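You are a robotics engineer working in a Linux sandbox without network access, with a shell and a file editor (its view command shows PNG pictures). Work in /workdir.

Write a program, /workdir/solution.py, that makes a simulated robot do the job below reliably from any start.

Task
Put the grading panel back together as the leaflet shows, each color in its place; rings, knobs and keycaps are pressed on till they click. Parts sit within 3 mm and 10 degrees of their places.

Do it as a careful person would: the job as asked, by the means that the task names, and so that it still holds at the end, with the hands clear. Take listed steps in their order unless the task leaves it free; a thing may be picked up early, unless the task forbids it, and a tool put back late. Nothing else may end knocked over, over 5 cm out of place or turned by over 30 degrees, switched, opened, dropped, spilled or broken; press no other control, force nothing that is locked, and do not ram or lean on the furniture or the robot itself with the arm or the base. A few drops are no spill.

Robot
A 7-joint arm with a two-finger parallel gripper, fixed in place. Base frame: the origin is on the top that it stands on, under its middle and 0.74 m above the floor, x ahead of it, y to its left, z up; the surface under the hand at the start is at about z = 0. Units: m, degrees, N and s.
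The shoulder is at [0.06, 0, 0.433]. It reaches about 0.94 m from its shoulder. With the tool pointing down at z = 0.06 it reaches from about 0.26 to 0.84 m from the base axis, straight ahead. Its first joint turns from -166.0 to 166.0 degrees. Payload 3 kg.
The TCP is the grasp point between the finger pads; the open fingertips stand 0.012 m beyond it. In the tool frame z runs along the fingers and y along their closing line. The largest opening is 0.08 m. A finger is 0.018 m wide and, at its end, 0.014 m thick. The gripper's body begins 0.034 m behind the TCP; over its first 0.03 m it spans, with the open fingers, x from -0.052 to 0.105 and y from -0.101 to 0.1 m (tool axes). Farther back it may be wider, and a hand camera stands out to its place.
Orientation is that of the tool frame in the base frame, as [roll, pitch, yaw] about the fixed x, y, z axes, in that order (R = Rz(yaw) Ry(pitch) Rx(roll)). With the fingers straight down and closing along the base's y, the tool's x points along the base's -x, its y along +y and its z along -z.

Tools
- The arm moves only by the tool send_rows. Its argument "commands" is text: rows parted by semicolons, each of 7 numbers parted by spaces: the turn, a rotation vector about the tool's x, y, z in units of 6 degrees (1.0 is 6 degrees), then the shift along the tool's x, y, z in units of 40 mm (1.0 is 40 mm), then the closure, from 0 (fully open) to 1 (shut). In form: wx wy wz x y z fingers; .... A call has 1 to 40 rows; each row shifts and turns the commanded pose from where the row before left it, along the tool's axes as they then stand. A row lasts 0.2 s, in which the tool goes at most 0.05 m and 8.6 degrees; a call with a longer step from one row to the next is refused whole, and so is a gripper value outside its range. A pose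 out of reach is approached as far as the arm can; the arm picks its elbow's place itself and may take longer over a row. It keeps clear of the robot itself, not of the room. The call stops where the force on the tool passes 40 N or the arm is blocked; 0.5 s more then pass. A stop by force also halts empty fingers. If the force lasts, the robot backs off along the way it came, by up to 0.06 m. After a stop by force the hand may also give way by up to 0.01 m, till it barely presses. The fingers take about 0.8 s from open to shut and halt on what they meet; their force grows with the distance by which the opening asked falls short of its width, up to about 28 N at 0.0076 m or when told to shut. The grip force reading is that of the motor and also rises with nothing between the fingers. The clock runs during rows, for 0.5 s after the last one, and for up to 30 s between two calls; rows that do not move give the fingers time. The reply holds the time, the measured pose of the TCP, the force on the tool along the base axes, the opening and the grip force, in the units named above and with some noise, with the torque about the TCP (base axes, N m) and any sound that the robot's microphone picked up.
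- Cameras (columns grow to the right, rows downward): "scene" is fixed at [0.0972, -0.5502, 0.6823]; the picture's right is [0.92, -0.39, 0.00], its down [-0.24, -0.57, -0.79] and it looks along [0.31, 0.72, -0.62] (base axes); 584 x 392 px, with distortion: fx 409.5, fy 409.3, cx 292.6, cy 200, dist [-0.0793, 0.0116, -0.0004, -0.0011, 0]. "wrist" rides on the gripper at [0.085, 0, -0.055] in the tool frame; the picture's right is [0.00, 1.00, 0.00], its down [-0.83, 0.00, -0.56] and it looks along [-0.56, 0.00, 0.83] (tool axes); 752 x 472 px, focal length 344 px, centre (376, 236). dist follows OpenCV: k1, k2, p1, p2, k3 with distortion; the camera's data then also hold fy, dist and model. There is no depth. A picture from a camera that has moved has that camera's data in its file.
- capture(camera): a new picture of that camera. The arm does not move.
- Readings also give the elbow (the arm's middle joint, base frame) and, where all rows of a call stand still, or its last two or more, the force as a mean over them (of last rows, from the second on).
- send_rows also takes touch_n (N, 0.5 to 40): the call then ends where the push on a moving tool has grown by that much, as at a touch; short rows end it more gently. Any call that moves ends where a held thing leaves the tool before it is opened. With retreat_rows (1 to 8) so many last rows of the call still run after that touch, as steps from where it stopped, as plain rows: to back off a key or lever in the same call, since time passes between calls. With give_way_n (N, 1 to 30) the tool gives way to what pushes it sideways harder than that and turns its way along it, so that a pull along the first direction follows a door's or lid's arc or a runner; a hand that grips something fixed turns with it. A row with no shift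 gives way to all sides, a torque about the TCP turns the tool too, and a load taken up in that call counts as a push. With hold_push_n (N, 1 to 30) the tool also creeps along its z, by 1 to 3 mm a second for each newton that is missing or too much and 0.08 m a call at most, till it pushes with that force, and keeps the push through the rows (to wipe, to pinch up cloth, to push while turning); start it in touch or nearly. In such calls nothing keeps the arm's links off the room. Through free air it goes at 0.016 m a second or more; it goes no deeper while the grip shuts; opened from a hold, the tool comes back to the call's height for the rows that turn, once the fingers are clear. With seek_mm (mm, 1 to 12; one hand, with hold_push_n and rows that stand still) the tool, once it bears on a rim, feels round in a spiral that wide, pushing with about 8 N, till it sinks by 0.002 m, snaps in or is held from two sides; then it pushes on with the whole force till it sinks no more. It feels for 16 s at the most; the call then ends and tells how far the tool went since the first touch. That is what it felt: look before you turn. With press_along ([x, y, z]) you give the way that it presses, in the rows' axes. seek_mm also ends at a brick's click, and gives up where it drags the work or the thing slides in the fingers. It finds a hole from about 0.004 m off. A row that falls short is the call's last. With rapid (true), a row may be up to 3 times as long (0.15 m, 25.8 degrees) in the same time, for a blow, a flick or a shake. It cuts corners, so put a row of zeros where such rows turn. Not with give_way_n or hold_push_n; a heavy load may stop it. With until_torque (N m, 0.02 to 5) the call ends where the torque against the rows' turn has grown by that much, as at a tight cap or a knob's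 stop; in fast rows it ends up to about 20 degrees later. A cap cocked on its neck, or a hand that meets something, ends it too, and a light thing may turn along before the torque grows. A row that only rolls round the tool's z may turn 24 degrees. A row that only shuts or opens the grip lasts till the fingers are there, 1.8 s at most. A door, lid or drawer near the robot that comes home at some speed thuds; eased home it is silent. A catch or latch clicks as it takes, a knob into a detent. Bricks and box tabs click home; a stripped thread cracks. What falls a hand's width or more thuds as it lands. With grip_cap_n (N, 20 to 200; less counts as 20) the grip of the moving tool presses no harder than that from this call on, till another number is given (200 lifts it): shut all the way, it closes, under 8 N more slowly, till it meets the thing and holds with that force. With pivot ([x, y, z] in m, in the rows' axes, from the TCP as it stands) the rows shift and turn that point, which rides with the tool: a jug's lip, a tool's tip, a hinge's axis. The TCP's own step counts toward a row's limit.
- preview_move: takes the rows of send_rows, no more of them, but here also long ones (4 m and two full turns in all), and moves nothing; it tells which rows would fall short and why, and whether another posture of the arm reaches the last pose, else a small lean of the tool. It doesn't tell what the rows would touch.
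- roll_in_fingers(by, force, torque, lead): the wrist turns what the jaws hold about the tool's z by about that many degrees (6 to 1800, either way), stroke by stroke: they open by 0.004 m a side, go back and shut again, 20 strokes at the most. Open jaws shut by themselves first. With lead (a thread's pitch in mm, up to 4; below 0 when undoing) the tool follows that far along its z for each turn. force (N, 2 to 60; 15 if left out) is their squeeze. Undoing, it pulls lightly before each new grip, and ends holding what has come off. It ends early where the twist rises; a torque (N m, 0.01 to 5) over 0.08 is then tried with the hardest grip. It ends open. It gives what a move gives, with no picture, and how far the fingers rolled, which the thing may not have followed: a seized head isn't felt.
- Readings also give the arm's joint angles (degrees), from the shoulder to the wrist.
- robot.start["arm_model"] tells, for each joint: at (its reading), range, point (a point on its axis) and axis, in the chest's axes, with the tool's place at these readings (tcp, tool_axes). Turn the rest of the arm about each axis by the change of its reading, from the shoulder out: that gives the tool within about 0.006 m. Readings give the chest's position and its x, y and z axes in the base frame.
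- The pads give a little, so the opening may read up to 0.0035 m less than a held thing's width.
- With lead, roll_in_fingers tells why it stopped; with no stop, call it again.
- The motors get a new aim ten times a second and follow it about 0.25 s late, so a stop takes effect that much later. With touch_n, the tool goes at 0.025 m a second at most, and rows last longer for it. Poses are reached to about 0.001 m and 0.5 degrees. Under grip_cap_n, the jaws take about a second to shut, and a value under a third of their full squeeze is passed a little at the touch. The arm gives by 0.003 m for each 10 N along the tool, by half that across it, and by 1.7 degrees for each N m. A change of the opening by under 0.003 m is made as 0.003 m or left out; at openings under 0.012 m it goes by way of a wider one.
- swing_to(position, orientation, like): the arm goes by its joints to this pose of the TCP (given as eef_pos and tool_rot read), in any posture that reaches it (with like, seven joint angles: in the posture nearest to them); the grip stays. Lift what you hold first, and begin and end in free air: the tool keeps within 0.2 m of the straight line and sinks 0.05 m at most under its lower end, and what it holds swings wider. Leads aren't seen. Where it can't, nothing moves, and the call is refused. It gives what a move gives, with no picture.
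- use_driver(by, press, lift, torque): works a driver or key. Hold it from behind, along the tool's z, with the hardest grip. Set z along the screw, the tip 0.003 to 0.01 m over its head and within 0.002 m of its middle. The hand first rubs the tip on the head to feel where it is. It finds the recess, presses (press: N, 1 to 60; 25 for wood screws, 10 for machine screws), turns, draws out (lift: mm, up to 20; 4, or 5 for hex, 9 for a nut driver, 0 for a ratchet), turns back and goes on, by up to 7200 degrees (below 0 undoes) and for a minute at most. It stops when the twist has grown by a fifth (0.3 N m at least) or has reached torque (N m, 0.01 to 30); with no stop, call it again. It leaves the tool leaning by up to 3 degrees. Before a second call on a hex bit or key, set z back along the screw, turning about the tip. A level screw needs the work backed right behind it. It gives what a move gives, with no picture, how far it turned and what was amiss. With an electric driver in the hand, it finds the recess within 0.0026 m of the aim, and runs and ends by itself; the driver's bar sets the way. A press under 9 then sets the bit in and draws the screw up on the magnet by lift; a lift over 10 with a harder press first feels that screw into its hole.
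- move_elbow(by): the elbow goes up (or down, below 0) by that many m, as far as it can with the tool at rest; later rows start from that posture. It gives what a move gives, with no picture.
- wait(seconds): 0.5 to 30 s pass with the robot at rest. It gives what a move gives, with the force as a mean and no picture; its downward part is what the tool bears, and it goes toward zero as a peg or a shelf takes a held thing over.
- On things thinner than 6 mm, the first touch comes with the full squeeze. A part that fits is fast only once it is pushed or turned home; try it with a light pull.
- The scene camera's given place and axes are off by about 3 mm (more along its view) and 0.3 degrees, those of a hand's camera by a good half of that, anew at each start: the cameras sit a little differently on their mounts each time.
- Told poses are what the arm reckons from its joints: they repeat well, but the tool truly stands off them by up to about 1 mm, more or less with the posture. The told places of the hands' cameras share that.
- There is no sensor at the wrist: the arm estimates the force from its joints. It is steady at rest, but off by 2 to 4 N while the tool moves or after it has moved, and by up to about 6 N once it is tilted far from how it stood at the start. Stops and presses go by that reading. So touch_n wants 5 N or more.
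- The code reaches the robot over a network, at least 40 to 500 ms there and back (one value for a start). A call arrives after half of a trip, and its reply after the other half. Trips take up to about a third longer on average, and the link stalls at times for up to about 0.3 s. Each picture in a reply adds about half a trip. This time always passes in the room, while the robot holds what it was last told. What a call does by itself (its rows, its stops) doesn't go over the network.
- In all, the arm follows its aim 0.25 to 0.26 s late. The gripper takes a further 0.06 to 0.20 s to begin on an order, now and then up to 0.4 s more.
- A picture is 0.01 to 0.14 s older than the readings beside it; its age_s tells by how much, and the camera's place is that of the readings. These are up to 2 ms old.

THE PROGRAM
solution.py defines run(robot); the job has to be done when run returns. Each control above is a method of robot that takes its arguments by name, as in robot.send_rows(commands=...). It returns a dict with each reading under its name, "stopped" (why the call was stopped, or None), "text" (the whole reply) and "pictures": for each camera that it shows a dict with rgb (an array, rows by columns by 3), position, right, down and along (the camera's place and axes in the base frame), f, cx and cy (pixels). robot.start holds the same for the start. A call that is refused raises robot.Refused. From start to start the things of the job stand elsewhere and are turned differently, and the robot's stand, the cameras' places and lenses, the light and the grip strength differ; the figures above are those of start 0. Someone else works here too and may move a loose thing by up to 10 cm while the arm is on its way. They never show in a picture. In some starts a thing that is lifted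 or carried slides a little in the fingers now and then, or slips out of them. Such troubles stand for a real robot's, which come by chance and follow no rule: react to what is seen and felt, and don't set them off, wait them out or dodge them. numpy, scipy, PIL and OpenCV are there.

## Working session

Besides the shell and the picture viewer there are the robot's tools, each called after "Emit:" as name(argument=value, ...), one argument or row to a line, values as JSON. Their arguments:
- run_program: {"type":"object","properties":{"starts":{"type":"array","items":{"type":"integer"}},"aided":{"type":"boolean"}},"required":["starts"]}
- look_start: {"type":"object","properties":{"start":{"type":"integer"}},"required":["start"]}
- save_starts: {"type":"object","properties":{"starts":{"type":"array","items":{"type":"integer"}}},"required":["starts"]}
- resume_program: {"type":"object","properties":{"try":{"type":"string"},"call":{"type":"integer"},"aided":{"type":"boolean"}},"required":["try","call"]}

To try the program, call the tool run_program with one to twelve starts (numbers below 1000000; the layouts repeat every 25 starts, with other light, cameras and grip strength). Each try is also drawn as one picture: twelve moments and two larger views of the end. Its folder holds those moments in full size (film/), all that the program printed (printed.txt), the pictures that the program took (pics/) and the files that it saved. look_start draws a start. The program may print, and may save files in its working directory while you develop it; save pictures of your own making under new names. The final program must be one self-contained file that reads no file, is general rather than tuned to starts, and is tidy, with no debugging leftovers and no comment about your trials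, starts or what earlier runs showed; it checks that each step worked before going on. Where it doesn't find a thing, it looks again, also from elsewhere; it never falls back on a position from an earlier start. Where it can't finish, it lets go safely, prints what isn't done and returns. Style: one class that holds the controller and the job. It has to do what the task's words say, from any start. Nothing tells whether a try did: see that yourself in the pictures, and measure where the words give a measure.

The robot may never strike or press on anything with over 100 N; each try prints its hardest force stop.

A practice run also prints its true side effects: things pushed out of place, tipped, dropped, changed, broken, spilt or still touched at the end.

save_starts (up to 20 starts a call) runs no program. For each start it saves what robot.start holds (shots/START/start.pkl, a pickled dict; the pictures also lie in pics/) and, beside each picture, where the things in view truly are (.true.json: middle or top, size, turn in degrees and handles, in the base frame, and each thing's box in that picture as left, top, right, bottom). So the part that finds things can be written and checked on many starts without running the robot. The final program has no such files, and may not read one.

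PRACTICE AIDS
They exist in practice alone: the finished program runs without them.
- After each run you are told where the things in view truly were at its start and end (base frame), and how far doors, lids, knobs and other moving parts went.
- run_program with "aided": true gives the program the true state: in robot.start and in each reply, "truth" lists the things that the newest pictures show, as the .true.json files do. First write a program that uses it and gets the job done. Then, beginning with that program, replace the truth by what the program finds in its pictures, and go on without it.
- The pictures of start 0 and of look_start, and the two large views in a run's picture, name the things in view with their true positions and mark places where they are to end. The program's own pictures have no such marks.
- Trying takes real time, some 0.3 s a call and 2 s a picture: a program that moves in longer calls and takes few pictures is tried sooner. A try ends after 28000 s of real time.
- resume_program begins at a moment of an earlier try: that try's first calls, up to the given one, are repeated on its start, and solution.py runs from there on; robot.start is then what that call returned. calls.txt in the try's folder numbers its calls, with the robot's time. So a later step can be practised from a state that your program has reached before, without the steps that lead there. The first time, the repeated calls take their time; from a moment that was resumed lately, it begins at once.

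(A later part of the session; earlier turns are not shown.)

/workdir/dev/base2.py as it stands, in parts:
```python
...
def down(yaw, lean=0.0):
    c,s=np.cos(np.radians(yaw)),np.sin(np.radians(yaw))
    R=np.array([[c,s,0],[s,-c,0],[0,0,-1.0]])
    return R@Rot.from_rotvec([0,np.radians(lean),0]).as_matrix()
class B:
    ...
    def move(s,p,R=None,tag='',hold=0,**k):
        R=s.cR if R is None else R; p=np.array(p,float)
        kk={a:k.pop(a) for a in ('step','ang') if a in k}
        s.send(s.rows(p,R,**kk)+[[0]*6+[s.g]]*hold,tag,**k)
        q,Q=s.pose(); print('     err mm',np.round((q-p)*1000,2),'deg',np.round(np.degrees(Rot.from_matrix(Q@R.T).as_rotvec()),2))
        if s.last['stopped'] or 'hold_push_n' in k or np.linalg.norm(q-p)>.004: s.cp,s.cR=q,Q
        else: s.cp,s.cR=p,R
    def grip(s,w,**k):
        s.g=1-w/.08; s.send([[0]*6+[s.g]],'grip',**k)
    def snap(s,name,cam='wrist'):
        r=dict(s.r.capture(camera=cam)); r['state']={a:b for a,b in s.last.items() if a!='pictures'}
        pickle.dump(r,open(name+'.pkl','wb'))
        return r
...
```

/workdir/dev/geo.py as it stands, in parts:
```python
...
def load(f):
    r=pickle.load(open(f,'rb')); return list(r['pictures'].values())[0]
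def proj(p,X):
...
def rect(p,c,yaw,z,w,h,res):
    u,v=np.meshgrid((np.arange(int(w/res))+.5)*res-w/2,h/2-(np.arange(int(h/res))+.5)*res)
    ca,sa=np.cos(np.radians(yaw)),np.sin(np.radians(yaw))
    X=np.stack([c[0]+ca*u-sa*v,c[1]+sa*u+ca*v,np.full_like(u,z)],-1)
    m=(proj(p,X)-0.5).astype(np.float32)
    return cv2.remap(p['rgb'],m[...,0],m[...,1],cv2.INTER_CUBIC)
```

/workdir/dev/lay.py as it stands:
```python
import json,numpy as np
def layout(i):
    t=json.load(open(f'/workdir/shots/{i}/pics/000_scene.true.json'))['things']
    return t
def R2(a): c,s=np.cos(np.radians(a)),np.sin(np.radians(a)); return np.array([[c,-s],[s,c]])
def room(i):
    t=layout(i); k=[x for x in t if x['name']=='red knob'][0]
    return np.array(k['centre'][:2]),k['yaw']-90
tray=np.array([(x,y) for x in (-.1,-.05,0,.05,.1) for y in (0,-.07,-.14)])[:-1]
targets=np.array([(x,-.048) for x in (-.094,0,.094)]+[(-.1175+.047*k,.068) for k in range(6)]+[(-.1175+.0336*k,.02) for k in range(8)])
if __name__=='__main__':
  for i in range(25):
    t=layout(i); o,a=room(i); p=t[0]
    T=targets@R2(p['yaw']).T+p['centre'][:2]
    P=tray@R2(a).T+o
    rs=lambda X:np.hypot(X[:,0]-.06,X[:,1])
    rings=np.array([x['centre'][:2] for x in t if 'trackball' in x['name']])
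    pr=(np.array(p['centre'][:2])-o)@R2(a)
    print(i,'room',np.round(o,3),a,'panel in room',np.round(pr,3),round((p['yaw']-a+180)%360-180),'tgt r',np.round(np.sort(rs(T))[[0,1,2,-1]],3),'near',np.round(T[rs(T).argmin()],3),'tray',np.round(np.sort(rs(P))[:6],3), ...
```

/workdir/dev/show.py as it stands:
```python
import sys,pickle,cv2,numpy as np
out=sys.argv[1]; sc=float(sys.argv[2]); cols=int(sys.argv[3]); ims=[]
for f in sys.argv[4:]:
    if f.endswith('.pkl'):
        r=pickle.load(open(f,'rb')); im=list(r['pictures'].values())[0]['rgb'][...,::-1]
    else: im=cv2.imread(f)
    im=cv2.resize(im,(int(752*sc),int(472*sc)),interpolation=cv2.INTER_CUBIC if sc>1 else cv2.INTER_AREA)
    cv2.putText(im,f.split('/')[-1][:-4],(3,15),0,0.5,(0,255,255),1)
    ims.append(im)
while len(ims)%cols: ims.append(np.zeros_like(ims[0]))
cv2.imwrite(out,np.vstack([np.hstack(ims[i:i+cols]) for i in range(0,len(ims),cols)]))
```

Emit:
run_program(
  starts=[0],
  aided=true,
)

```text
start 0: the program ran to its end; ended at 165 s after 111 calls; force stops 0; side effects: none; picture: runs/007_start0/film.png
truly, at the start (base frame, m): grading panel middle [0.342, 0.256, 0.019], turned 98.0 degrees; black trackball middle [0.295, 0.49, 0.022], turned 90.0 degrees; grey trackball middle [0.38, 0.49, 0.022], turned 90.0 degrees; white trackball middle [0.21, 0.49, 0.022], turned 90.0 degrees; trackball ring middle [0.217, 0.632, 0.011], turned -107.0 degrees; trackball ring middle [0.295, 0.59, 0.011], turned 90.0 degrees; trackball ring middle [0.38, 0.59, 0.011], turned 90.0 degrees; red knob middle [0.284, 0.019, 0.014], turned 90.0 degrees; green knob middle [0.283, -0.121, 0.014], turned 90.0 degrees; blue knob middle [0.334, -0.051, 0.014], turned 90.0 degrees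; white knob middle [0.184, -0.05, 0.014], turned 90.0 degrees; white knob middle [0.234, -0.051, 0.014], turned 90.0 degrees; white knob middle [0.384, 0.019, 0.014], turned 90.0 degrees; yellow keycap middle [0.183, -0.12, 0.012], turned -99.0 degrees; yellow keycap middle [0.334, 0.019, 0.012], turned -90.0 degrees; teal keycap middle [0.234, 0.019, 0.012], turned -81.0 degrees
truly, at the end (base frame, m): grading panel middle [0.341, 0.256, 0.019], turned 98.0 degrees; black trackball middle [0.4, 0.171, 0.029], turned 40.0 degrees; white trackball middle [0.21, 0.49, 0.022], turned 90.0 degrees; trackball ring middle [0.217, 0.632, 0.011], turned -107.0 degrees; trackball ring middle [0.4, 0.171, 0.033], turned 54.0 degrees; red knob middle [0.29, 0.133, 0.038], turned 97.0 degrees; green knob middle [0.284, 0.178, 0.038], turned 98.0 degrees; blue knob middle [0.277, 0.224, 0.039], turned 97.0 degrees; white knob middle [0.184, -0.05, 0.014], turned 90.0 degrees; white knob middle [0.234, -0.051, 0.014], turned 90.0 degrees; white knob middle [0.384, 0.019, 0.014], turned 90.0 degrees; yellow keycap middle [0.183, -0.12, 0.012], turned -99.0 degrees; yellow keycap middle [0.337, 0.139, 0.037], turned -172.0 degrees; teal keycap middle [0.327, 0.204, 0.037], turned 8.0 degrees; teal keycap middle [0.384, -0.051, 0.012], turned -99.0 degrees; orange keycap middle [0.233, -0.121, 0.012], turned -90.0 degrees
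ool got"}
     err mm [-0.31 -0.83 12.8 ] deg [-0.07 -0.21 -0.18]
push 11 {'hold_push_n': 15} t 137.8 [0.337, 0.1394, 0.0443] [179.6, 0.0, 98.0] F [2.3, 7.2, 17.1] open 0.0185 28.3 None {'mean force': [2.46, 5.26, 11.99], 'heard': 'snap'}
     err mm [ 0.7  1.9 -5.5] deg [ 0.13 -0.18  0.1 ]
grip 1 {} t 139.9 [0.337, 0.1394, 0.0443] [179.7, 0.0, 98.0] F [2.0, 0.0, 2.5] open 0.0305 0.1 None {'mean force': [2.08, 0.07, 2.6]}
 2 {} t 141.4 [0.3362, 0.1367, 0.0958] [-180.0, 0.3, 98.2] F [2.6, 1.4, 0.2] open 0.0305 0.0 None {}
     err mm [-0.41 -1.63 -4.2 ] deg [-0.35  0.35  0.2 ]
 2 {} t 143.1 [0.2994, 0.0993, 0.1193] [179.7, -0.1, 95.3] F [2.9, 0.2, 2.1] open 0.0305 0.0 None {}
     err mm [-0.6 -0.7 -0.7] deg [ 0.13 -0.29  0.3 ]
 11 {} t 146.1 [0.2338, 0.0183, 0.0796] [-179.7, -0.3, 8.9] F [2.2, 1.1, -0.2] open 0.0305 0.1 None {}
     err mm [-0.2 -0.7 -0.4] deg [ 0.34 -0.25 -0.1 ]
 2 {} t 147.9 [0.2339, 0.019, 0.0183] [-179.6, -0.2, 9.1] F [0.9, 1.2, 2.2] open 0.0305 0.0 None {}
     err mm [-0.1  0.  -0.7] deg [ 0.43 -0.13  0.1 ]
grip 1 {} t 149.3 [0.2338, 0.0189, 0.0185] [-179.7, -0.3, 9.1] F [0.9, 1.0, 2.2] open 0.0185 27.9 None {'mean force': [0.81, 1.07, 2.21]}
 2 {} t 150.5 [0.2334, 0.0184, 0.0899] [-179.7, -0.3, 9.2] F [1.5, 1.3, -2.7] open 0.0185 27.5 None {}
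     err mm [-0.6 -0.6 -0.1] deg [ 0.34 -0.25  0.2 ]
 12 {} t 154.3 [0.3279, 0.2042, 0.0699] [179.8, -0.2, 98.0] F [1.3, 1.2, -0.2] open 0.0185 28.1 None {}
     err mm [ 0.7  -0.47 -0.1 ] deg [ 0.23 -0.17 -0.08]
touch 12 {'touch_n': 6} t 157.7 [0.3275, 0.2039, 0.0476] [179.8, -0.1, 98.0] F [2.1, -3.0, 1.5] open 0.0185 28.1 stopped in row 10: the force on the tool changed by as much as was asked; the commanded pose now lies on the row's line, as far along as the tool got {'stopped in row 10': "the force on the tool changed by as much as was asked; the commanded pose now lies on the row's line, as far along as the tool got"}
     err mm [ 0.3  -0.77 10.6 ] deg [ 0.13 -0.18 -0.08]
push 11 {'hold_push_n': 15} t 160.8 [0.3278, 0.2034, 0.0437] [179.7, -0.1, 97.9] F [3.4, -3.7, 17.2] open 0.0185 28.0 None {'mean force': [3.11, -2.95, 12.61], 'heard': 'snap'}
     err mm [ 0.3 -0.5 -3.9] deg [ 0.01 -0.1  -0.1 ]
grip 1 {} t 163.0 [0.3278, 0.2033, 0.0437] [179.7, -0.1, 97.9] F [2.7, -0.8, 0.8] open 0.0305 0.1 None {'mean force': [2.77, -0.69, 0.92]}
 2 {} t 164.2 [0.3267, 0.2058, 0.0952] [179.8, 0.0, 98.1] F [2.5, 1.0, 0.0] open 0.0305 0.0 None {}
     err mm [-0.5   1.13 -4.8 ] deg [-0.11  0.09  0.2 ]
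```

```bash
cd /workdir; cat runs/007*/printed.txt | cut -c1-420
```

```text
 9 {} t 2.6 [0.3595, 0.2001, 0.2] [-179.9, 0.0, 180.0] F [2.6, -1.3, 1.0] open 0.08 0.1 None {}
     err mm [-0.5  0.1  0. ] deg [-0.1  0.   0. ]
zero 1 {} t 3.7 [0.3598, 0.2, 0.2001] [180.0, 0.0, 180.0] F [2.6, -1.3, 0.9] open 0.08 0.1 None {'mean force': [2.61, -1.27, 0.94]}
     err mm [-0.2  0.   0.1] deg [ 0. -0.  0.]
zero 1 {} t 4.8 [0.3598, 0.2, 0.2001] [180.0, 0.0, 180.0] F [2.5, -1.3, 0.9] open 0.08 0.1 None {'mean force': [2.61, -1.27, 0.94]}
     err mm [-0.2  0.   0.1] deg [ 0. -0.  0.]
zero 1 {} t 5.8 [0.3598, 0.2, 0.2001] [180.0, 0.0, 180.0] F [2.6, -1.2, 0.9] open 0.08 0.1 None {'mean force': [2.58, -1.26, 0.94]}
     err mm [-0.2  0.   0.1] deg [ 0. -0.  0.]
small 1 {} t 6.8 [0.3607, 0.1993, 0.2002] [180.0, 0.0, 180.0] F [1.9, -0.3, 0.9] open 0.08 0.1 None {}
     err mm [ 0.2 -0.7  0.2] deg [ 0. -0.  0.]
small 1 {} t 7.9 [0.3607, 0.1994, 0.2002] [180.0, 0.0, 180.0] F [2.0, -0.3, 0.8] open 0.08 0.1 None {}
     err mm [-0.3 -0.6  0.2] deg [ 0. -0.  0.]
small 1 {} t 8.9 [0.361, 0.2004, 0.2003] [180.0, 0.0, 180.0] F [1.7, -0.7, 0.8] open 0.08 0.1 None {}
     err mm [0.  0.1 0.3] deg [ 0. -0.  0.]
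small 1 {} t 10.0 [0.3607, 0.1994, 0.2] [180.0, 0.0, 180.0] F [1.7, -0.3, 0.9] open 0.08 0.0 None {}
     err mm [-0.3 -0.3  0. ] deg [ 0. -0.  0.]
small 1 {} t 11.0 [0.3606, 0.1996, 0.1901] [180.0, 0.0, 180.0] F [1.0, 0.1, 3.3] open 0.08 0.1 None {}
     err mm [-0.4 -0.1  0.1] deg [ 0. -0.  0.]
small 1 {} t 12.0 [0.3608, 0.1997, 0.1801] [180.0, 0.0, 180.0] F [0.6, -0.6, 1.3] open 0.08 0.1 None {}
     err mm [-0.2 -0.   0.1] deg [ 0. -0.  0.]
small 1 {} t 13.1 [0.3631, 0.1997, 0.1802] [180.0, 0.0, 180.0] F [0.2, 0.0, 0.3] open 0.08 0.1 None {}
     err mm [ 0.1 -0.   0.2] deg [ 0. -0.  0.]
small 1 {} t 14.1 [0.361, 0.1997, 0.1801] [180.0, 0.0, 180.0] F [1.9, 0.1, 0.0] open 0.08 0.1 None {}
     err mm [ 0.  -0.   0.1] deg [ 0. -0.  0.]
 6 {} t 16.2 [0.3613, 0.2994, 0.1799] [180.0, 0.0, 180.0] F [2.1, 0.4, -1.0] open 0.08 0.1 None {'mean force': [2.15, 0.69, -0.85]}
     err mm [ 0.3 -0.3 -0.1] deg [ 0. -0.  0.]
 6 {} t 18.3 [0.3605, 0.1998, 0.1799] [180.0, 0.0, 180.0] F [1.3, 0.6, 0.4] open 0.08 0.2 None {'mean force': [1.13, 0.25, 0.46]}
     err mm [-0.5  0.1 -0.1] deg [ 0. -0.  0.]
 8 {} t 21.5 [0.296, 0.4893, 0.0904] [180.0, 0.3, -121.9] F [2.4, 1.5, 0.1] open 0.052 0.1 None {}
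     err mm [ 1.  -0.7  0.4] deg [ 0.25 -0.16  0.1 ]
 2 {} t 23.2 [0.2959, 0.4902, 0.0308] [180.0, 0.0, -122.1] F [1.9, -0.8, 2.0] open 0.052 0.0 None {}
     err mm [0.9 0.2 0.8] deg [ 0.   0.  -0.1]
grip 1 {} t 25.4 [0.2961, 0.49, 0.0311] [180.0, 0.0, -122.1] F [2.1, -0.6, 2.1] open 0.0324 27.2 None {'mean force': [1.95, 0.0, 1.86]}
 2 {} t 26.7 [0.2955, 0.4893, 0.0905] [-179.9, 0.0, -122.0] F [1.4, 0.0, -0.5] open 0.0324 28.5 None {}
     err mm [ 0.5 -0.7  0.5] deg [-0.05 -0.08  0.  ]
 8 {} t 29.6 [0.4, 0.1702, 0.0752] [179.9, 0.2, -172.4] F [-0.1, 0.9, -0.1] open 0.0324 28.6 None {}
     err mm [ 0.26 -0.83  0.2 ] deg [ 0.13 -0.18 -0.4 ]
 1 {'touch_n': 6} t 32.3 [0.4, 0.1706, 0.044] [180.0, 0.2, -172.2] F [1.4, 1.3, 2.1] open 0.0324 28.0 None {}
     err mm [ 0.26 -0.43  0.5 ] deg [ 0.03 -0.2  -0.2 ]
grip 1 {} t 34.1 [0.4, 0.1705, 0.0436] [180.0, 0.2, -172.2] F [1.8, 1.2, 2.4] open 0.0454 0.1 None {'mean force': [1.74, 1.25, 2.2]}
 2 {} t 35.4 [0.3997, 0.1708, 0.1004] [-179.9, 0.3, -172.1] F [2.0, 1.1, -0.5] open 0.0454 0.0 None {}
     err mm [-0.04 -0.23  0.4 ] deg [-0.06 -0.31 -0.1 ]
 10 {} t 38.8 [0.2955, 0.5898, 0.0802] [-179.8, -0.1, -140.0] F [1.2, -0.6, 0.9] open 0.08 0.0 None {}
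     err mm [ 0.5 -0.2  0.2] deg [-0.22 -0.05  0.  ]
 2 {} t 40.6 [0.2961, 0.5896, 0.0198] [-180.0, 0.1, -140.1] F [0.9, -0.6, 2.3] open 0.08 0.1 None {}
     err mm [ 1.1 -0.4  0.3] deg [ 0.06 -0.08 -0.1 ]
grip 1 {} t 42.6 [0.2959, 0.5894, 0.0199] [-180.0, 0.1, -140.1] F [1.0, -0.6, 2.1] open 0.0565 28.2 None {'mean force': [0.97, -0.59, 2.13]}
 2 {} t 43.8 [0.2955, 0.5889, 0.0895] [-180.0, 0.1, -140.1] F [1.5, 1.2, -1.7] open 0.0565 28.1 None {}
     err mm [ 0.5 -1.1 -0.5] deg [ 0.06 -0.08 -0.1 ]
 10 {} t 47.2 [0.3999, 0.1706, 0.0747] [179.8, -0.2, -171.9] F [-0.4, 3.2, -0.7] open 0.0565 27.9 None {}
     err mm [ 0.16 -0.43 -0.3 ] deg [0.17 0.23 0.1 ]
touch 10 {'touch_n': 6} t 50.5 [0.4007, 0.1714, 0.0428] [179.9, -0.2, -171.9] F [3.5, 1.8, 0.2] open 0.0562 27.1 stopped in row 10: the force on the tool changed by as much as was asked; the commanded pose now lies on the row's line, as far along as the tool got {'stopped in row 10': "the force on the tool changed by as much as was asked; the commanded pose now lies on the row's line, as far along as the tool got"}
     err mm [0.96 0.37 7.8 ] deg [0.07 0.21 0.1 ]
push 11 {'hold_push_n': 20} t 53.6 [0.401, 0.1712, 0.0398] [179.9, 0.1, -171.9] F [0.3, 2.3, 18.7] open 0.0557 28.1 None {'mean force': [0.67, 2.11, 17.49], 'heard': 'snap'}
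     err mm [ 0.3 -0.2 -3. ] deg [ 0.04 -0.3  -0.  ]
grip 1 {} t 55.8 [0.401, 0.1712, 0.0397] [179.9, 0.1, -171.9] F [3.9, 1.9, 1.9] open 0.0746 0.0 None {'mean force': [3.77, 1.84, 1.94]}
 2 {} t 57.0 [0.3989, 0.1703, 0.0938] [179.9, 0.2, -171.9] F [2.4, 1.5, 0.5] open 0.0746 0.0 None {}
     err mm [-0.84 -0.73 -6.2 ] deg [ 0.01 -0.1   0.  ]
 5 {} t 61.2 [0.2835, 0.0196, 0.0805] [180.0, -0.1, 179.8] F [2.5, 3.7, -0.5] open 0.0316 0.0 None {}
     err mm [-0.5  0.6  0.5] deg [ 0.   0.1 -0.2]
 2 {} t 62.9 [0.2837, 0.0197, 0.0212] [-179.9, -0.2, 179.8] F [1.7, 1.5, 1.1] open 0.0316 0.1 None {}
     err mm [-0.3  0.7  0.2] deg [-0.1  0.2 -0.2]
grip 1 {} t 64.3 [0.2835, 0.0194, 0.0212] [-179.9, -0.2, 179.8] F [1.7, 1.4, 0.8] open 0.0173 28.2 None {'mean force': [1.83, 1.44, 0.85]}
 2 {} t 65.6 [0.284, 0.0192, 0.091] [180.0, -0.2, 179.8] F [1.4, 0.5, -1.0] open 0.0173 28.2 None {}
     err mm [0.  0.2 1. ] deg [ 0.   0.2 -0.2]
 3 {} t 67.7 [0.2897, 0.1326, 0.0702] [-180.0, 0.0, -172.3] F [0.1, -0.4, -0.3] open 0.0173 27.7 None {}
     err mm [-0.41  0.37  0.2 ] deg [-0.  -0.  -0.3]
touch 11 {'touch_n': 6} t 71.1 [0.2899, 0.1326, 0.0464] [-180.0, 0.0, -172.3] F [1.8, 2.3, 1.7] open 0.0173 27.7 stopped in row 11: the force on the tool changed by as much as was asked; the commanded pose now lies on the row's line, as far along as the tool got {'stopped in row 11': "the force on the tool changed by as much as was asked; the commanded pose now lies on the row's line, as far along as the tool got"}
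     err mm [-0.21  0.37  6.4 ] deg [-0.  -0.  -0.3]
push 11 {'hold_push_n': 15} t 74.2 [0.2901, 0.1324, 0.045] [-180.0, 0.1, -172.3] F [-0.4, 3.1, 14.9] open 0.0173 28.3 None {'mean force': [0.16, 2.86, 13.56], 'heard': 'snap'}
     err mm [ 0.2 -0.2 -1.4] deg [ 0.01 -0.1   0.  ]
grip 1 {} t 76.4 [0.2901, 0.1323, 0.045] [-180.0, 0.0, -172.3] F [1.3, 2.4, 2.1] open 0.0304 0.0 None {'mean force': [1.23, 2.46, 2.31]}
 2 {} t 77.7 [0.2897, 0.1324, 0.0962] [-180.0, 0.1, -172.3] F [1.7, 0.2, -1.1] open 0.0304 0.1 None {}
     err mm [-0.41  0.17 -3.8 ] deg [0. 0. 0.]
 6 {} t 81.0 [0.2842, -0.1202, 0.0763] [180.0, -0.2, -179.9] F [1.0, 1.5, -0.1] open 0.0304 0.0 None {}
     err mm [ 1.2  0.8 -3.7] deg [-0.   0.2  0.1]
 2 {} t 83.4 [0.2831, -0.1206, 0.0183] [180.0, -0.2, -179.9] F [1.4, 0.9, 1.3] open 0.0304 0.1 None {}
     err mm [ 0.1  0.4 -2.7] deg [-0.   0.2  0.1]
grip 1 {} t 84.9 [0.2832, -0.1205, 0.0182] [180.0, -0.2, -179.9] F [1.5, 0.9, 1.3] open 0.0173 28.0 None {'mean force': [1.47, 0.97, 1.32]}
 2 {} t 86.1 [0.2836, -0.121, 0.0864] [180.0, -0.2, 180.0] F [3.5, 0.9, 0.4] open 0.0173 27.6 None {}
     err mm [ 0.6  0.  -3.6] deg [ 0.   0.2 -0. ]
 7 {} t 88.9 [0.283, 0.1791, 0.0657] [-180.0, -0.4, -171.8] F [1.3, 0.5, 1.4] open 0.0173 27.7 None {}
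     err mm [-0.5   0.33 -4.3 ] deg [-0.06  0.4   0.2 ]
touch 9 {'touch_n': 6} t 91.7 [0.2839, 0.1791, 0.0504] [179.9, -0.4, -171.8] F [0.8, 1.0, 3.3] open 0.0173 28.0 stopped in row 7: the force on the tool changed by as much as was asked; the commanded pose now lies on the row's line, as far along as the tool got {'stopped in row 7': "the force on the tool changed by as much as was asked; the commanded pose now lies on the row's line, as far along as the tool got"}
     err mm [ 0.4   0.33 10.4 ] deg [ 0.1   0.01 -0.  ]
push 11 {'hold_push_n': 15} t 94.8 [0.2842, 0.1785, 0.0431] [-180.0, -0.3, -171.8] F [1.2, 0.7, 14.1] open 0.0173 28.5 None {'mean force': [1.32, 0.63, 10.16]}
     err mm [ 0.3 -0.6 -7.3] deg [-0.08 -0.11  0.  ]
grip 1 {} t 97.2 [0.2839, 0.1784, 0.0419] [179.9, -0.3, -171.8] F [1.3, 1.5, 1.5] open 0.0304 0.1 None {'mean force': [1.39, 1.45, 1.61], 'heard': 'snap'}
 2 {} t 98.6 [0.2832, 0.1791, 0.0953] [-180.0, -0.3, -171.9] F [0.1, 0.8, 0.4] open 0.0304 0.1 None {}
     err mm [-0.3   0.33 -4.7 ] deg [ 0.  -0.  -0.1]
 6 {} t 101.9 [0.3345, -0.0504, 0.0803] [-179.8, 0.0, -179.9] F [2.0, 0.3, 0.2] open 0.0304 0.1 None {}
     err mm [0.5 0.6 0.3] deg [-0.2 -0.   0.1]
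 2 {} t 104.4 [0.3336, -0.0508, 0.0208] [-179.8, 0.0, -179.9] F [2.0, 1.6, 0.4] open 0.0304 0.1 None {}
     err mm [-0.4  0.2 -0.2] deg [-0.2 -0.   0.1]
grip 1 {} t 105.6 [0.3335, -0.0508, 0.0208] [-179.8, 0.0, -179.9] F [2.0, 1.6, 0.4] open 0.0173 28.1 None {'mean force': [1.97, 1.59, 0.41]}
 2 {} t 106.8 [0.3336, -0.0507, 0.0904] [-179.8, 0.0, -179.9] F [-0.7, 0.6, -1.1] open 0.0173 28.1 None {}
     err mm [-0.4  0.3  0.4] deg [-0.2 -0.   0.1]
 7 {} t 109.7 [0.2765, 0.2262, 0.0696] [-180.0, -0.1, -171.9] F [2.0, 0.0, 0.0] open 0.0173 28.7 None {}
     err mm [-0.4  0.9 -0.4] deg [-0.01  0.1   0.1 ]
touch 11 {'touch_n': 6} t 112.6 [0.2761, 0.2249, 0.0535] [-179.9, -0.2, -171.8] F [2.8, 2.7, 0.4] open 0.0173 28.2 stopped in row 8: the force on the tool changed by as much as was asked; the commanded pose now lies on the row's line, as far along as the tool got {'stopped in row 8': "the force on the tool changed by as much as was asked; the commanded pose now lies on the row's line, as far along as the tool got"}
     err mm [-0.8 -0.4 13.5] deg [-0.13  0.18  0.2 ]
push 11 {'hold_push_n': 15} t 115.7 [0.2771, 0.2242, 0.0453] [-179.8, -0.1, -171.9] F [1.0, -0.8, 14.2] open 0.0173 27.8 None {'mean force': [1.8, -0.19, 11.35]}
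     err mm [ 1.  -0.7 -8.2] deg [-0.08 -0.11 -0.1 ]
grip 1 {} t 118.4 [0.277, 0.224, 0.0456] [-179.9, -0.2, -171.9] F [1.1, 2.5, 0.9] open 0.0304 0.0 None {'mean force': [1.04, 2.51, 1.12]}
 2 {} t 119.6 [0.2764, 0.2264, 0.0962] [-179.8, -0.1, -171.8] F [2.0, 0.9, 1.4] open 0.0304 0.0 None {}
     err mm [-0.5  1.1 -3.8] deg [0.  0.  0.1]
 5 {} t 122.7 [0.3334, 0.0212, 0.0749] [179.8, 0.1, 179.9] F [0.7, 1.8, 1.3] open 0.0304 0.1 None {}
     err mm [-0.6  2.2 -5.1] deg [ 0.2 -0.1 -0.1]
 2 {} t 124.5 [0.3337, 0.0186, 0.0195] [179.8, 0.1, 180.0] F [-0.5, 1.8, 1.7] open 0.0304 0.0 None {}
     err mm [-0.3 -0.4  0.5] deg [ 0.  -0.   0.1]
grip 1 {} t 125.8 [0.3335, 0.0183, 0.0192] [179.8, 0.1, 179.9] F [-0.4, 1.9, 1.4] open 0.0185 27.7 None {'mean force': [-0.34, 1.87, 1.5]}
 2 {} t 127.0 [0.3336, 0.0186, 0.0912] [179.8, 0.1, 179.9] F [1.1, 0.8, -1.0] open 0.0185 27.9 None {}
     err mm [-0.4 -0.4  1.2] deg [0. 0. 0.]
 11 {} t 131.4 [0.3361, 0.1375, 0.0702] [-179.8, -0.1, 98.4] F [3.6, 1.5, 2.4] open 0.0185 28.1 None {}
     err mm [-0.51 -0.83  0.2 ] deg [0.07 0.21 0.32]
touch 12 {'touch_n': 6} t 134.7 [0.3363, 0.1375, 0.0498] [179.8, 0.1, 97.9] F [2.3, 2.6, 1.1] open 0.0185 27.8 stopped in row 10: the force on the tool changed by as much as was asked; the commanded pose now lies on the row's line, as far along as the tool got {'stopped in row 10': "the force on the tool changed by as much as was asked; the commanded pose now lies on the row's line, as far along as the tool got"}
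     err mm [-0.31 -0.83 12.8 ] deg [-0.07 -0.21 -0.18]
push 11 {'hold_push_n': 15} t 137.8 [0.337, 0.1394, 0.0443] [179.6, 0.0, 98.0] F [2.3, 7.2, 17.1] open 0.0185 28.3 None {'mean force': [2.46, 5.26, 11.99], 'heard': 'snap'}
     err mm [ 0.7  1.9 -5.5] deg [ 0.13 -0.18  0.1 ]
grip 1 {} t 139.9 [0.337, 0.1394, 0.0443] [179.7, 0.0, 98.0] F [2.0, 0.0, 2.5] open 0.0305 0.1 None {'mean force': [2.08, 0.07, 2.6]}
 2 {} t 141.4 [0.3362, 0.1367, 0.0958] [-180.0, 0.3, 98.2] F [2.6, 1.4, 0.2] open 0.0305 0.0 None {}
     err mm [-0.41 -1.63 -4.2 ] deg [-0.35  0.35  0.2 ]
 2 {} t 143.1 [0.2994, 0.0993, 0.1193] [179.7, -0.1, 95.3] F [2.9, 0.2, 2.1] open 0.0305 0.0 None {}
     err mm [-0.6 -0.7 -0.7] deg [ 0.13 -0.29  0.3 ]
 11 {} t 146.1 [0.2338, 0.0183, 0.0796] [-179.7, -0.3, 8.9] F [2.2, 1.1, -0.2] open 0.0305 0.1 None {}
     err mm [-0.2 -0.7 -0.4] deg [ 0.34 -0.25 -0.1 ]
 2 {} t 147.9 [0.2339, 0.019, 0.0183] [-179.6, -0.2, 9.1] F [0.9, 1.2, 2.2] open 0.0305 0.0 None {}
     err mm [-0.1  0.  -0.7] deg [ 0.43 -0.13  0.1 ]
grip 1 {} t 149.3 [0.2338, 0.0189, 0.0185] [-179.7, -0.3, 9.1] F [0.9, 1.0, 2.2] open 0.0185 27.9 None {'mean force': [0.81, 1.07, 2.21]}
 2 {} t 150.5 [0.2334, 0.0184, 0.0899] [-179.7, -0.3, 9.2] F [1.5, 1.3, -2.7] open 0.0185 27.5 None {}
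     err mm [-0.6 -0.6 -0.1] deg [ 0.34 -0.25  0.2 ]
 12 {} t 154.3 [0.3279, 0.2042, 0.0699] [179.8, -0.2, 98.0] F [1.3, 1.2, -0.2] open 0.0185 28.1 None {}
     err mm [ 0.7  -0.47 -0.1 ] deg [ 0.23 -0.17 -0.08]
touch 12 {'touch_n': 6} t 157.7 [0.3275, 0.2039, 0.0476] [179.8, -0.1, 98.0] F [2.1, -3.0, 1.5] open 0.0185 28.1 stopped in row 10: the force on the tool changed by as much as was asked; the commanded pose now lies on the row's line, as far along as the tool got {'stopped in row 10': "the force on the tool changed by as much as was asked; the commanded pose now lies on the row's line, as far along as the tool got"}
     err mm [ 0.3  -0.77 10.6 ] deg [ 0.13 -0.18 -0.08]
push 11 {'hold_push_n': 15} t 160.8 [0.3278, 0.2034, 0.0437] [179.7, -0.1, 97.9] F [3.4, -3.7, 17.2] open 0.0185 28.0 None {'mean force': [3.11, -2.95, 12.61], 'heard': 'snap'}
     err mm [ 0.3 -0.5 -3.9] deg [ 0.01 -0.1  -0.1 ]
grip 1 {} t 163.0 [0.3278, 0.2033, 0.0437] [179.7, -0.1, 97.9] F [2.7, -0.8, 0.8] open 0.0305 0.1 None {'mean force': [2.77, -0.69, 0.92]}
 2 {} t 164.2 [0.3267, 0.2058, 0.0952] [179.8, 0.0, 98.1] F [2.5, 1.0, 0.0] open 0.0305 0.0 None {}
     err mm [-0.5   1.13 -4.8 ] deg [-0.11  0.09  0.2 ]
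```

```bash
cd /workdir; R=runs/007_start0; python3 dev/show.py dev/a.jpg 0.63 4 $R/ball_{h,g,t,e}.pkl $R/ring_{h,t,p,e}.pkl $R/knob1_{h,g,t,e}.pkl $R/key1_{h,g,t,e}.pkl
```

```text
(no output)
```

View /workdir/dev/a.jpg

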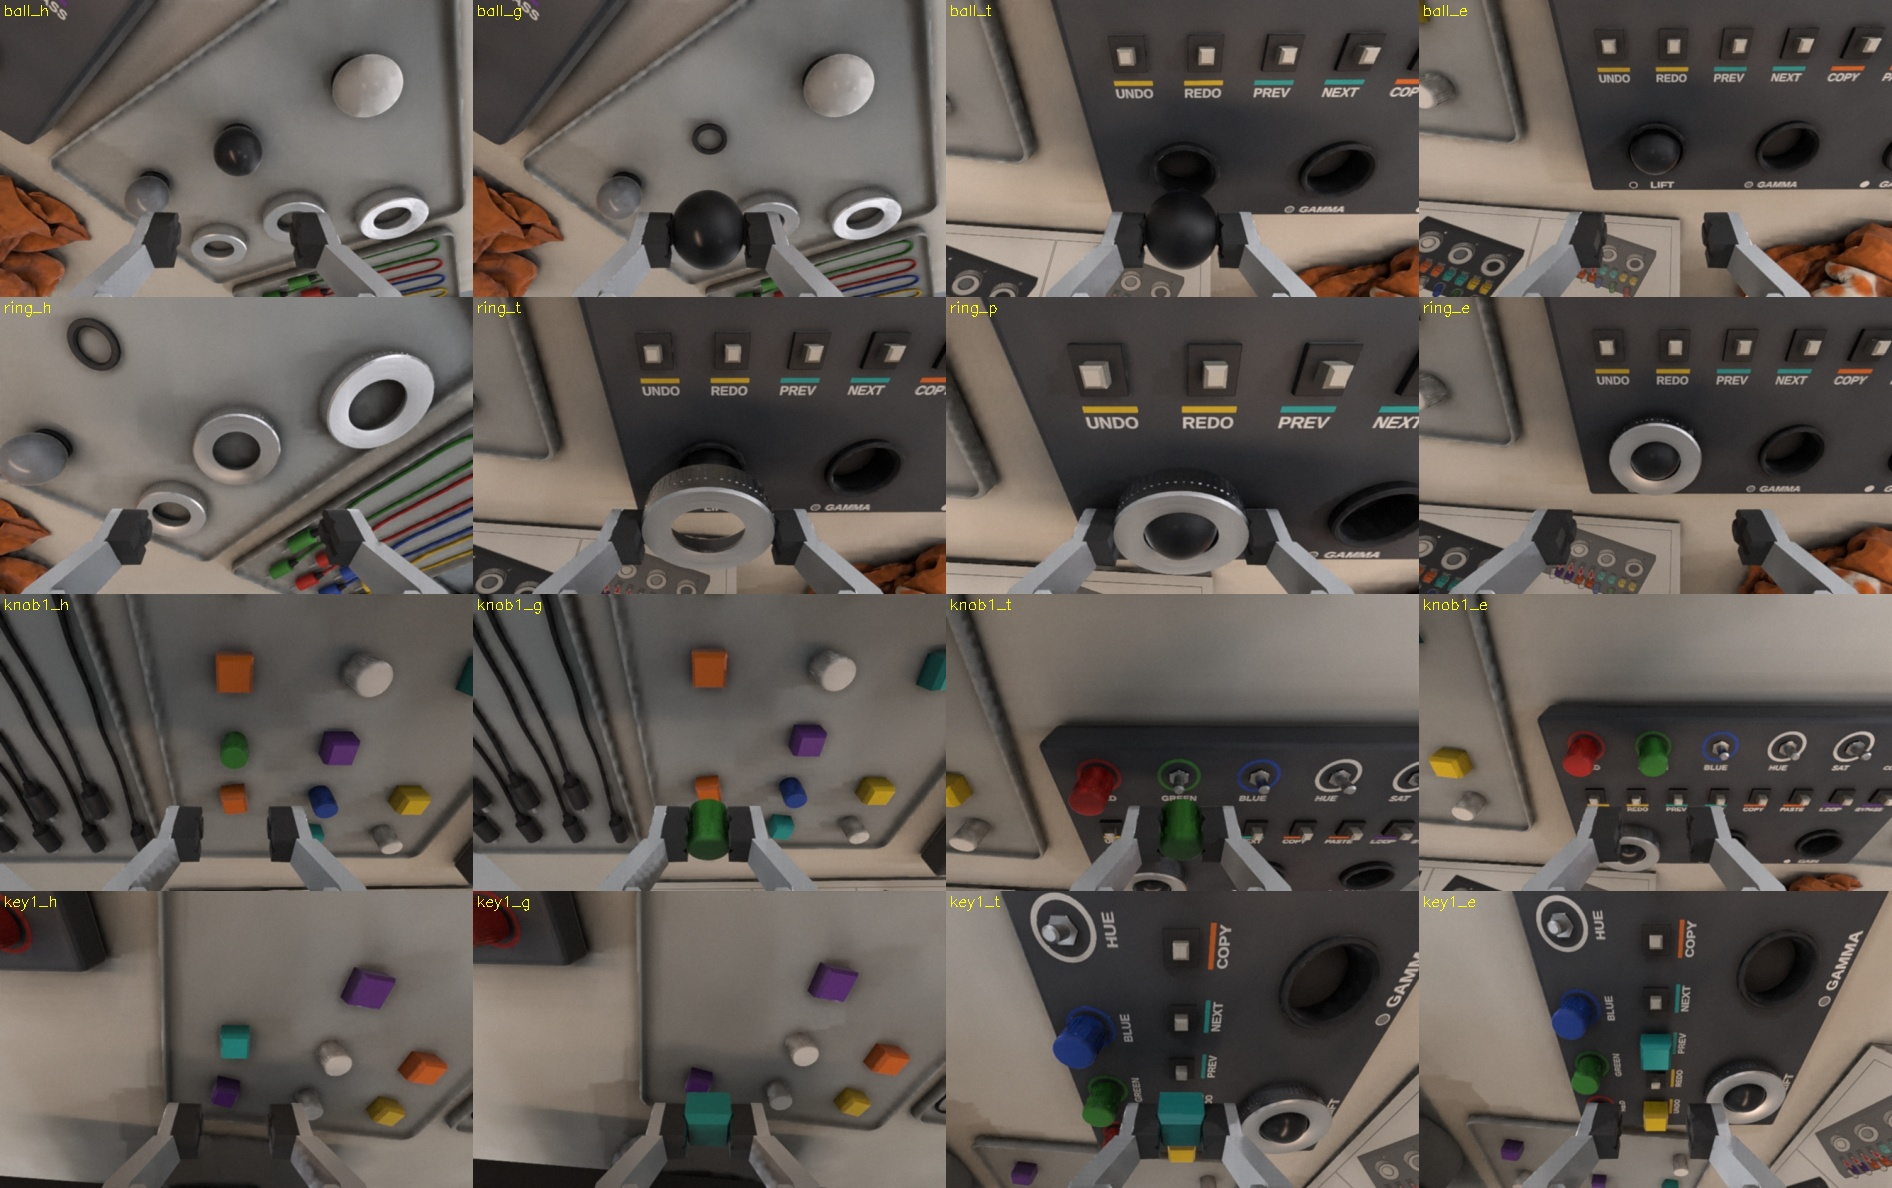

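```bash
cd /workdir/dev; cat > t4.py <<'E'
from geo import *
from lay import *
ims=[]
for i in [0,3,12,18,4,13,10,16,9,19,14,17]:
    p=pickle.load(open(f'../shots/{i}/start.pkl','rb'))['pictures']['scene']
    im=rect(p,(0.05,0),-90,0.1,0.72,0.72,0.0015).copy()
    px=lambda x,y:(int(240-y/.0015),int(240-(x-.05)/.0015))
    o,a=room(i)
    for q in tray@R2(a).T+o: cv2.circle(im,px(*q),6,(255,0,0),1)
    t=layout(i)[0]
    for q in targets@R2(t['yaw']).T+t['centre'][:2]: cv2.circle(im,px(*q),4,(0,255,0),1)
    for v in np.arange(-.3,.31,.1):
        cv2.line(im,px(v,-.36),px(v,.36),(255,255,0),1) if abs(v-.1)<.01 else None
        cv2.circle(im,px(.1,v),2,(255,255,0),-1);cv2.circle(im,px(v,0),2,(255,255,0),-1)
    cv2.putText(im,str(i),(3,20),0,.7,(0,255,255),2);ims.append(im)
cv2.imwrite('a.jpg',np.vstack([np.hstack(ims[k:k+4]) for k in (0,4,8)])[...,::-1])
E
python3 t4.py
```

```text
(no output)
```

View /workdir/dev/a.jpg

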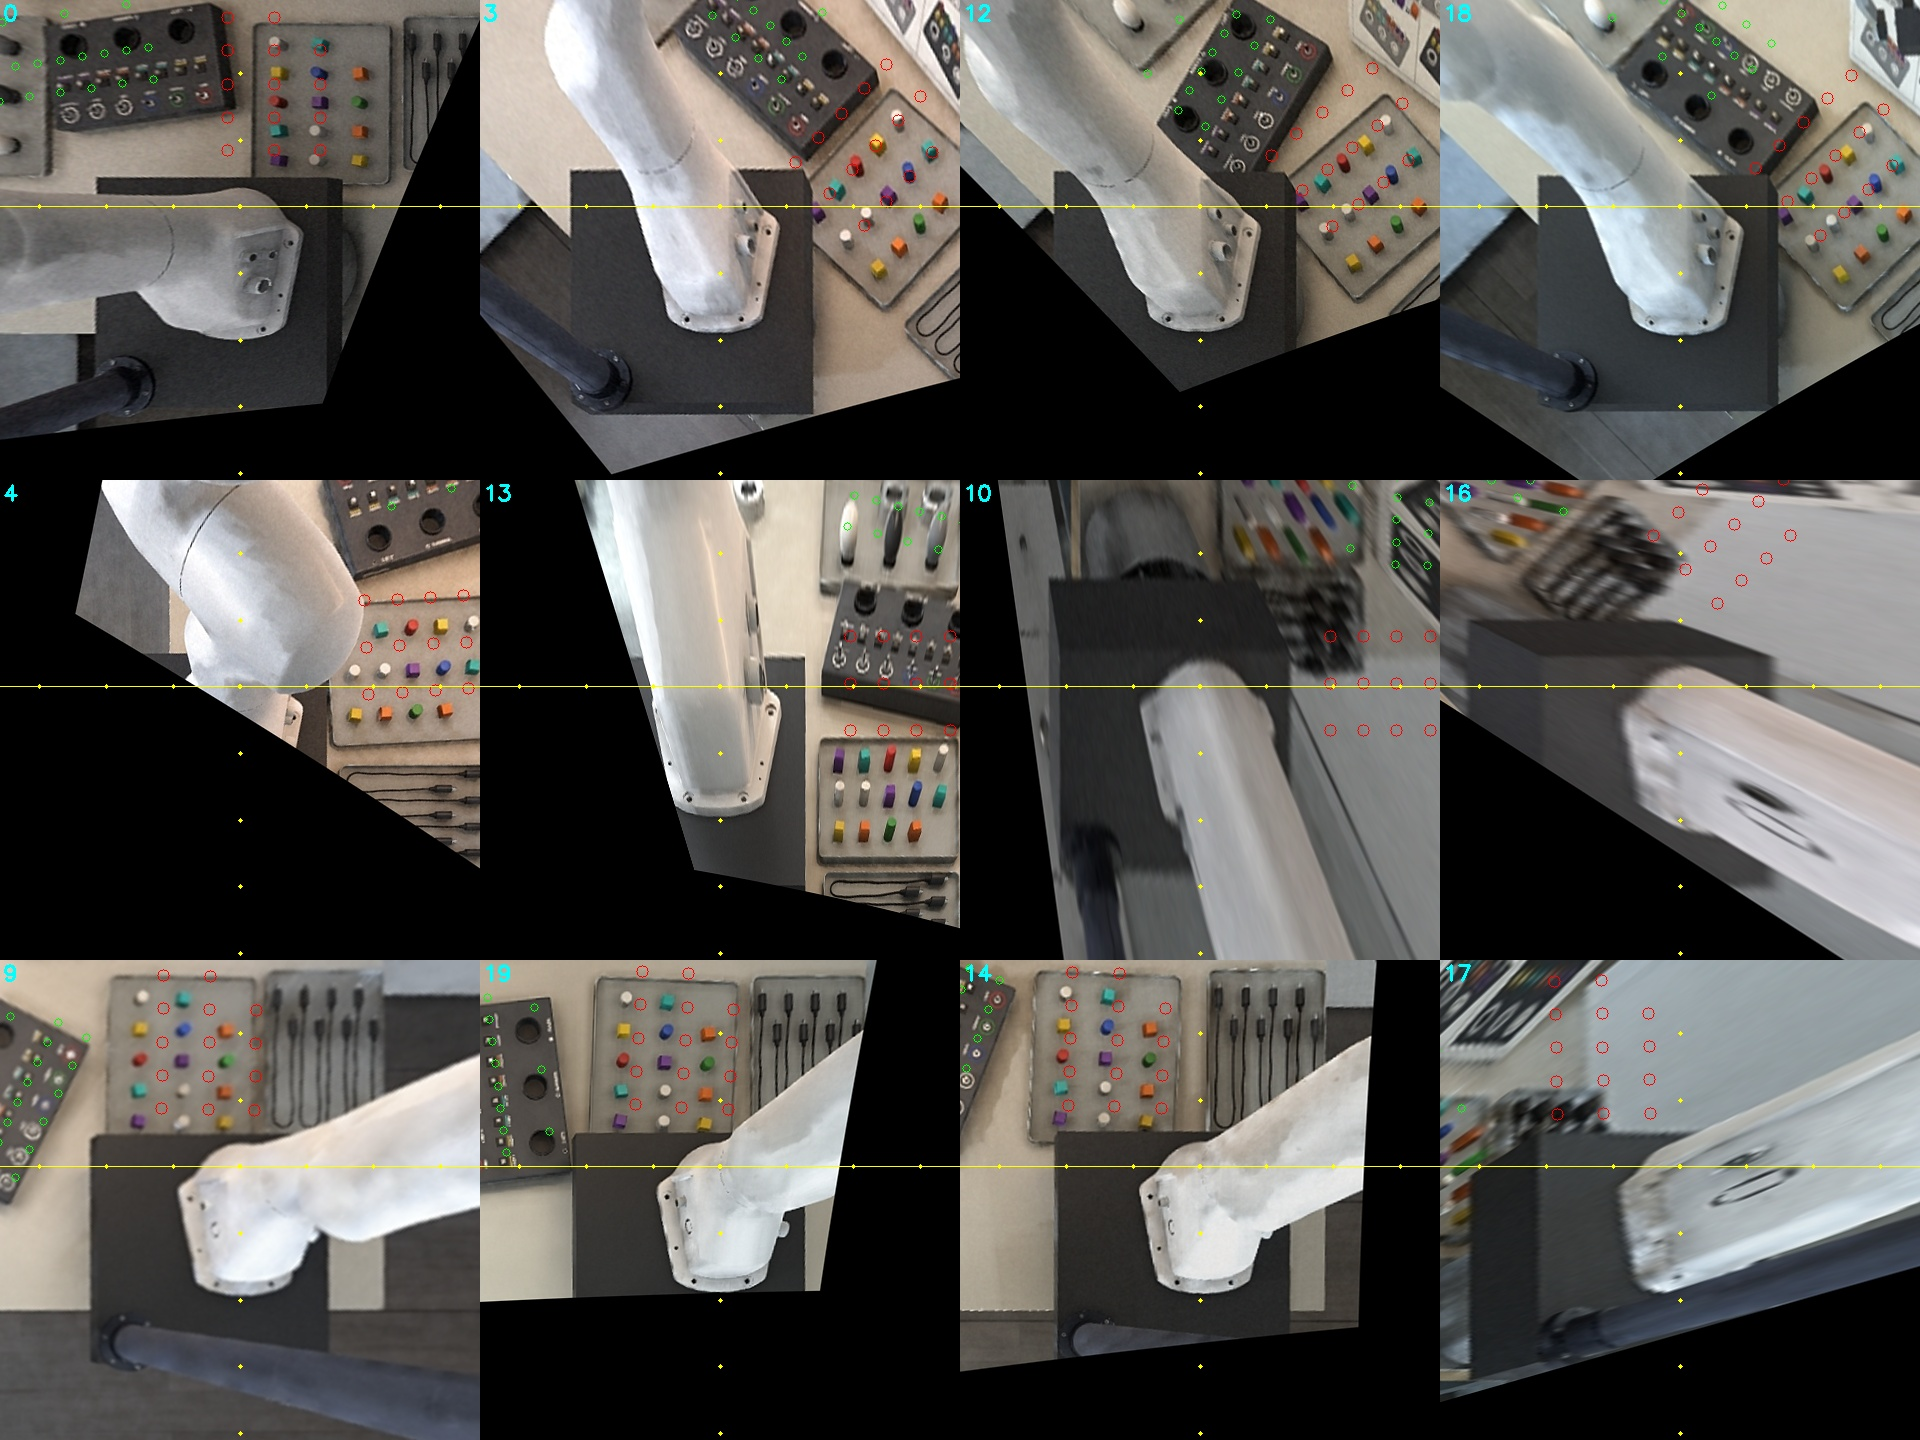

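```bash
cd /workdir; cat dev/base2.py > solution.py; cat >> solution.py <<'E'
def run(robot):
    b=B(robot)
    b.move([0.35,-0.3,0.28],down(180)); b.move([0.42,-0.07,0.2],down(180)); b.grip(.02)
    for lean in (0,30,40,50,60,70,-15,-25,-35,-45):
        yaw=180
        b.move([0.42 if lean>=0 else 0.58,-0.06,0.09],down(yaw,lean))
        b.move([b.cp[0],-0.06,0.055]); b.move([b.cp[0],-0.06,0.0],touch_n=5,step=.002,tag='LEAN %d'%lean)
        if lean in (50,-25): b.snap('s%d'%lean,'scene')
        b.move([b.cp[0],-0.06,0.09])
E
```

```text
(no output)
```

Emit:
run_program(
  starts=[10],
  aided=true,
)

```text
start 10: the program crashed; ended at 77 s after 44 calls; force stops 0; side effects: none; picture: runs/008_start10/film.png
truly, at the start (base frame, m): grading panel middle [0.401, -0.276, 0.019], turned 179.0 degrees; black trackball middle [0.639, -0.294, 0.022], turned -2.0 degrees; grey trackball middle [0.636, -0.378, 0.022], turned -2.0 degrees; white trackball middle [0.642, -0.209, 0.022], turned -2.0 degrees; trackball ring middle [0.665, -0.048, 0.007], turned -6.0 degrees; trackball ring middle [0.739, -0.297, 0.011], turned -2.0 degrees; trackball ring middle [0.736, -0.382, 0.011], turned -2.0 degrees; red knob middle [0.175, -0.295, 0.014], turned 0.0 degrees; green knob middle [0.035, -0.295, 0.014], turned 0.0 degrees; blue knob middle [0.105, -0.345, 0.014], turned 0.0 degrees; white knob middle [0.105, -0.195, 0.014], turned 0.0 degrees; white knob middle [0.105, -0.245, 0.014], turned 0.0 degrees; white knob middle [0.175, -0.395, 0.014], turned 0.0 degrees; yellow keycap middle [0.035, -0.195, 0.012], turned 171.0 degrees; yellow keycap middle [0.175, -0.345, 0.012], turned 180.0 degrees; teal keycap middle [0.175, -0.245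, 0.012], turned -171.0 degrees
truly, at the end (base frame, m): grading panel middle [0.401, -0.276, 0.019], turned 179.0 degrees; black trackball middle [0.639, -0.294, 0.022], turned -2.0 degrees; grey trackball middle [0.636, -0.378, 0.022], turned -2.0 degrees; white trackball middle [0.642, -0.209, 0.022], turned -2.0 degrees; trackball ring middle [0.665, -0.048, 0.007], turned -6.0 degrees; trackball ring middle [0.739, -0.297, 0.011], turned -2.0 degrees; trackball ring middle [0.736, -0.382, 0.011], turned -2.0 degrees; yellow keycap middle [0.035, -0.195, 0.012], turned 171.0 degrees; trackball tray middle [0.694, -0.295, 0.006], turned 178.0 degrees; green audio lead middle [0.874, -0.261, 0.006]; red audio lead middle [0.918, -0.261, 0.006]; green audio plug middle [0.86, -0.341, 0.011], turned 0.0 degrees; red audio plug middle [0.904, -0.341, 0.011], turned 0.0 degrees; blue audio lead middle [0.962, -0.261, 0.006]; audio lead tray middle [0.938, -0.3, 0.006], turned -180.0 degrees
 deg [ 0.09  4.6  -0.15]
 1 {} t 72.5 [0.58, -0.0601, 0.0789] [179.9, 30.4, 179.8] F [0.5, -2.0, -1.5] open 0.0198 0.0 None {'out of reach, approached as far as the arm can': 'row 1 (row 1: joint 6 at its end (1 is at the shoulder); short by 0.024 m and 0.0 degrees)'}
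     err mm [ 0.  -0.1 23.9] deg [ 0.09  4.6  -0.15]
LEAN -35 40 {'touch_n': 5} t 74.1 [0.5799, -0.0607, 0.0729] [179.9, 30.4, 179.8] F [1.4, -1.9, -2.1] open 0.0198 0.0 None {'out of reach, approached as far as the arm can': 'row 5 (row 5: joint 6 at its end (1 is at the shoulder); short by 0.004 m and 0.0 degrees)'}
     err mm [-0.1 -0.7 72.9] deg [0. 0. 0.]
 1 {} t 74.9 [0.58, -0.0596, 0.0894] [179.9, 30.3, 179.8] F [2.3, -0.8, -1.1] open 0.0198 0.1 None {}
     err mm [ 0.1  0.4 -0.6] deg [ 0.   0.1 -0. ]
 2 {} t 75.7 [0.58, -0.0596, 0.0896] [-180.0, 31.0, 179.8] F [2.5, -0.6, -1.3] open 0.0198 0.0 None {'out of reach, approached as far as the arm can': 'row 1 (row 1: joint 6 at its end (1 is at the shoulder); short by 0.0 m and 6.0 degrees)'}
     err mm [ 0.   0.4 -0.4] deg [ 0.02 14.   -0.2 ]
 1 {} t 76.5 [0.5794, -0.0596, 0.0864] [179.6, 30.7, 179.8] F [2.5, 0.0, -0.8] open 0.0198 0.0 None {'out of reach, approached as far as the arm can': 'row 1 (row 1: joint 6 at its end (1 is at the shoulder); short by 0.031 m and 0.0 degrees)'}
     err mm [-0.6  0.4 31.4] deg [ 0.34 14.3   0.05]
Traceback (most recent call last):
  File "solution.py", line 49, in run
    b.move([b.cp[0],-0.06,0.055]); b.move([b.cp[0],-0.06,0.0],touch_n=5,step=.002,tag='LEAN %d'%lean)
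                                   ~~~~~~^^^^^^^^^^^^^^^^^^^^^^^^^^^^^^^^^^^^^^^^^^^^^^^^^^^^^^^^^^^^
  File "solution.py", line 30, in move
    s.send(s.rows(p,R,**kk)+[[0]*6+[s.g]]*hold,tag,**k)
    ~~~~~~^^^^^^^^^^^^^^^^^^^^^^^^^^^^^^^^^^^^^^^^^^^^^
  File "solution.py", line 23, in send
    s.last=r=s.r.send_rows(commands='; '.join(' '.join('%.5f'%v for v in r) for r in rows),**k)
             ~~~~~~~~~~~~~^^^^^^^^^^^^^^^^^^^^^^^^^^^^^^^^^^^^^^^^^^^^^^^^^^^^^^^^^^^^^^^^^^^^^
Refused: the rows must be a list of 1 to 40 entries
```

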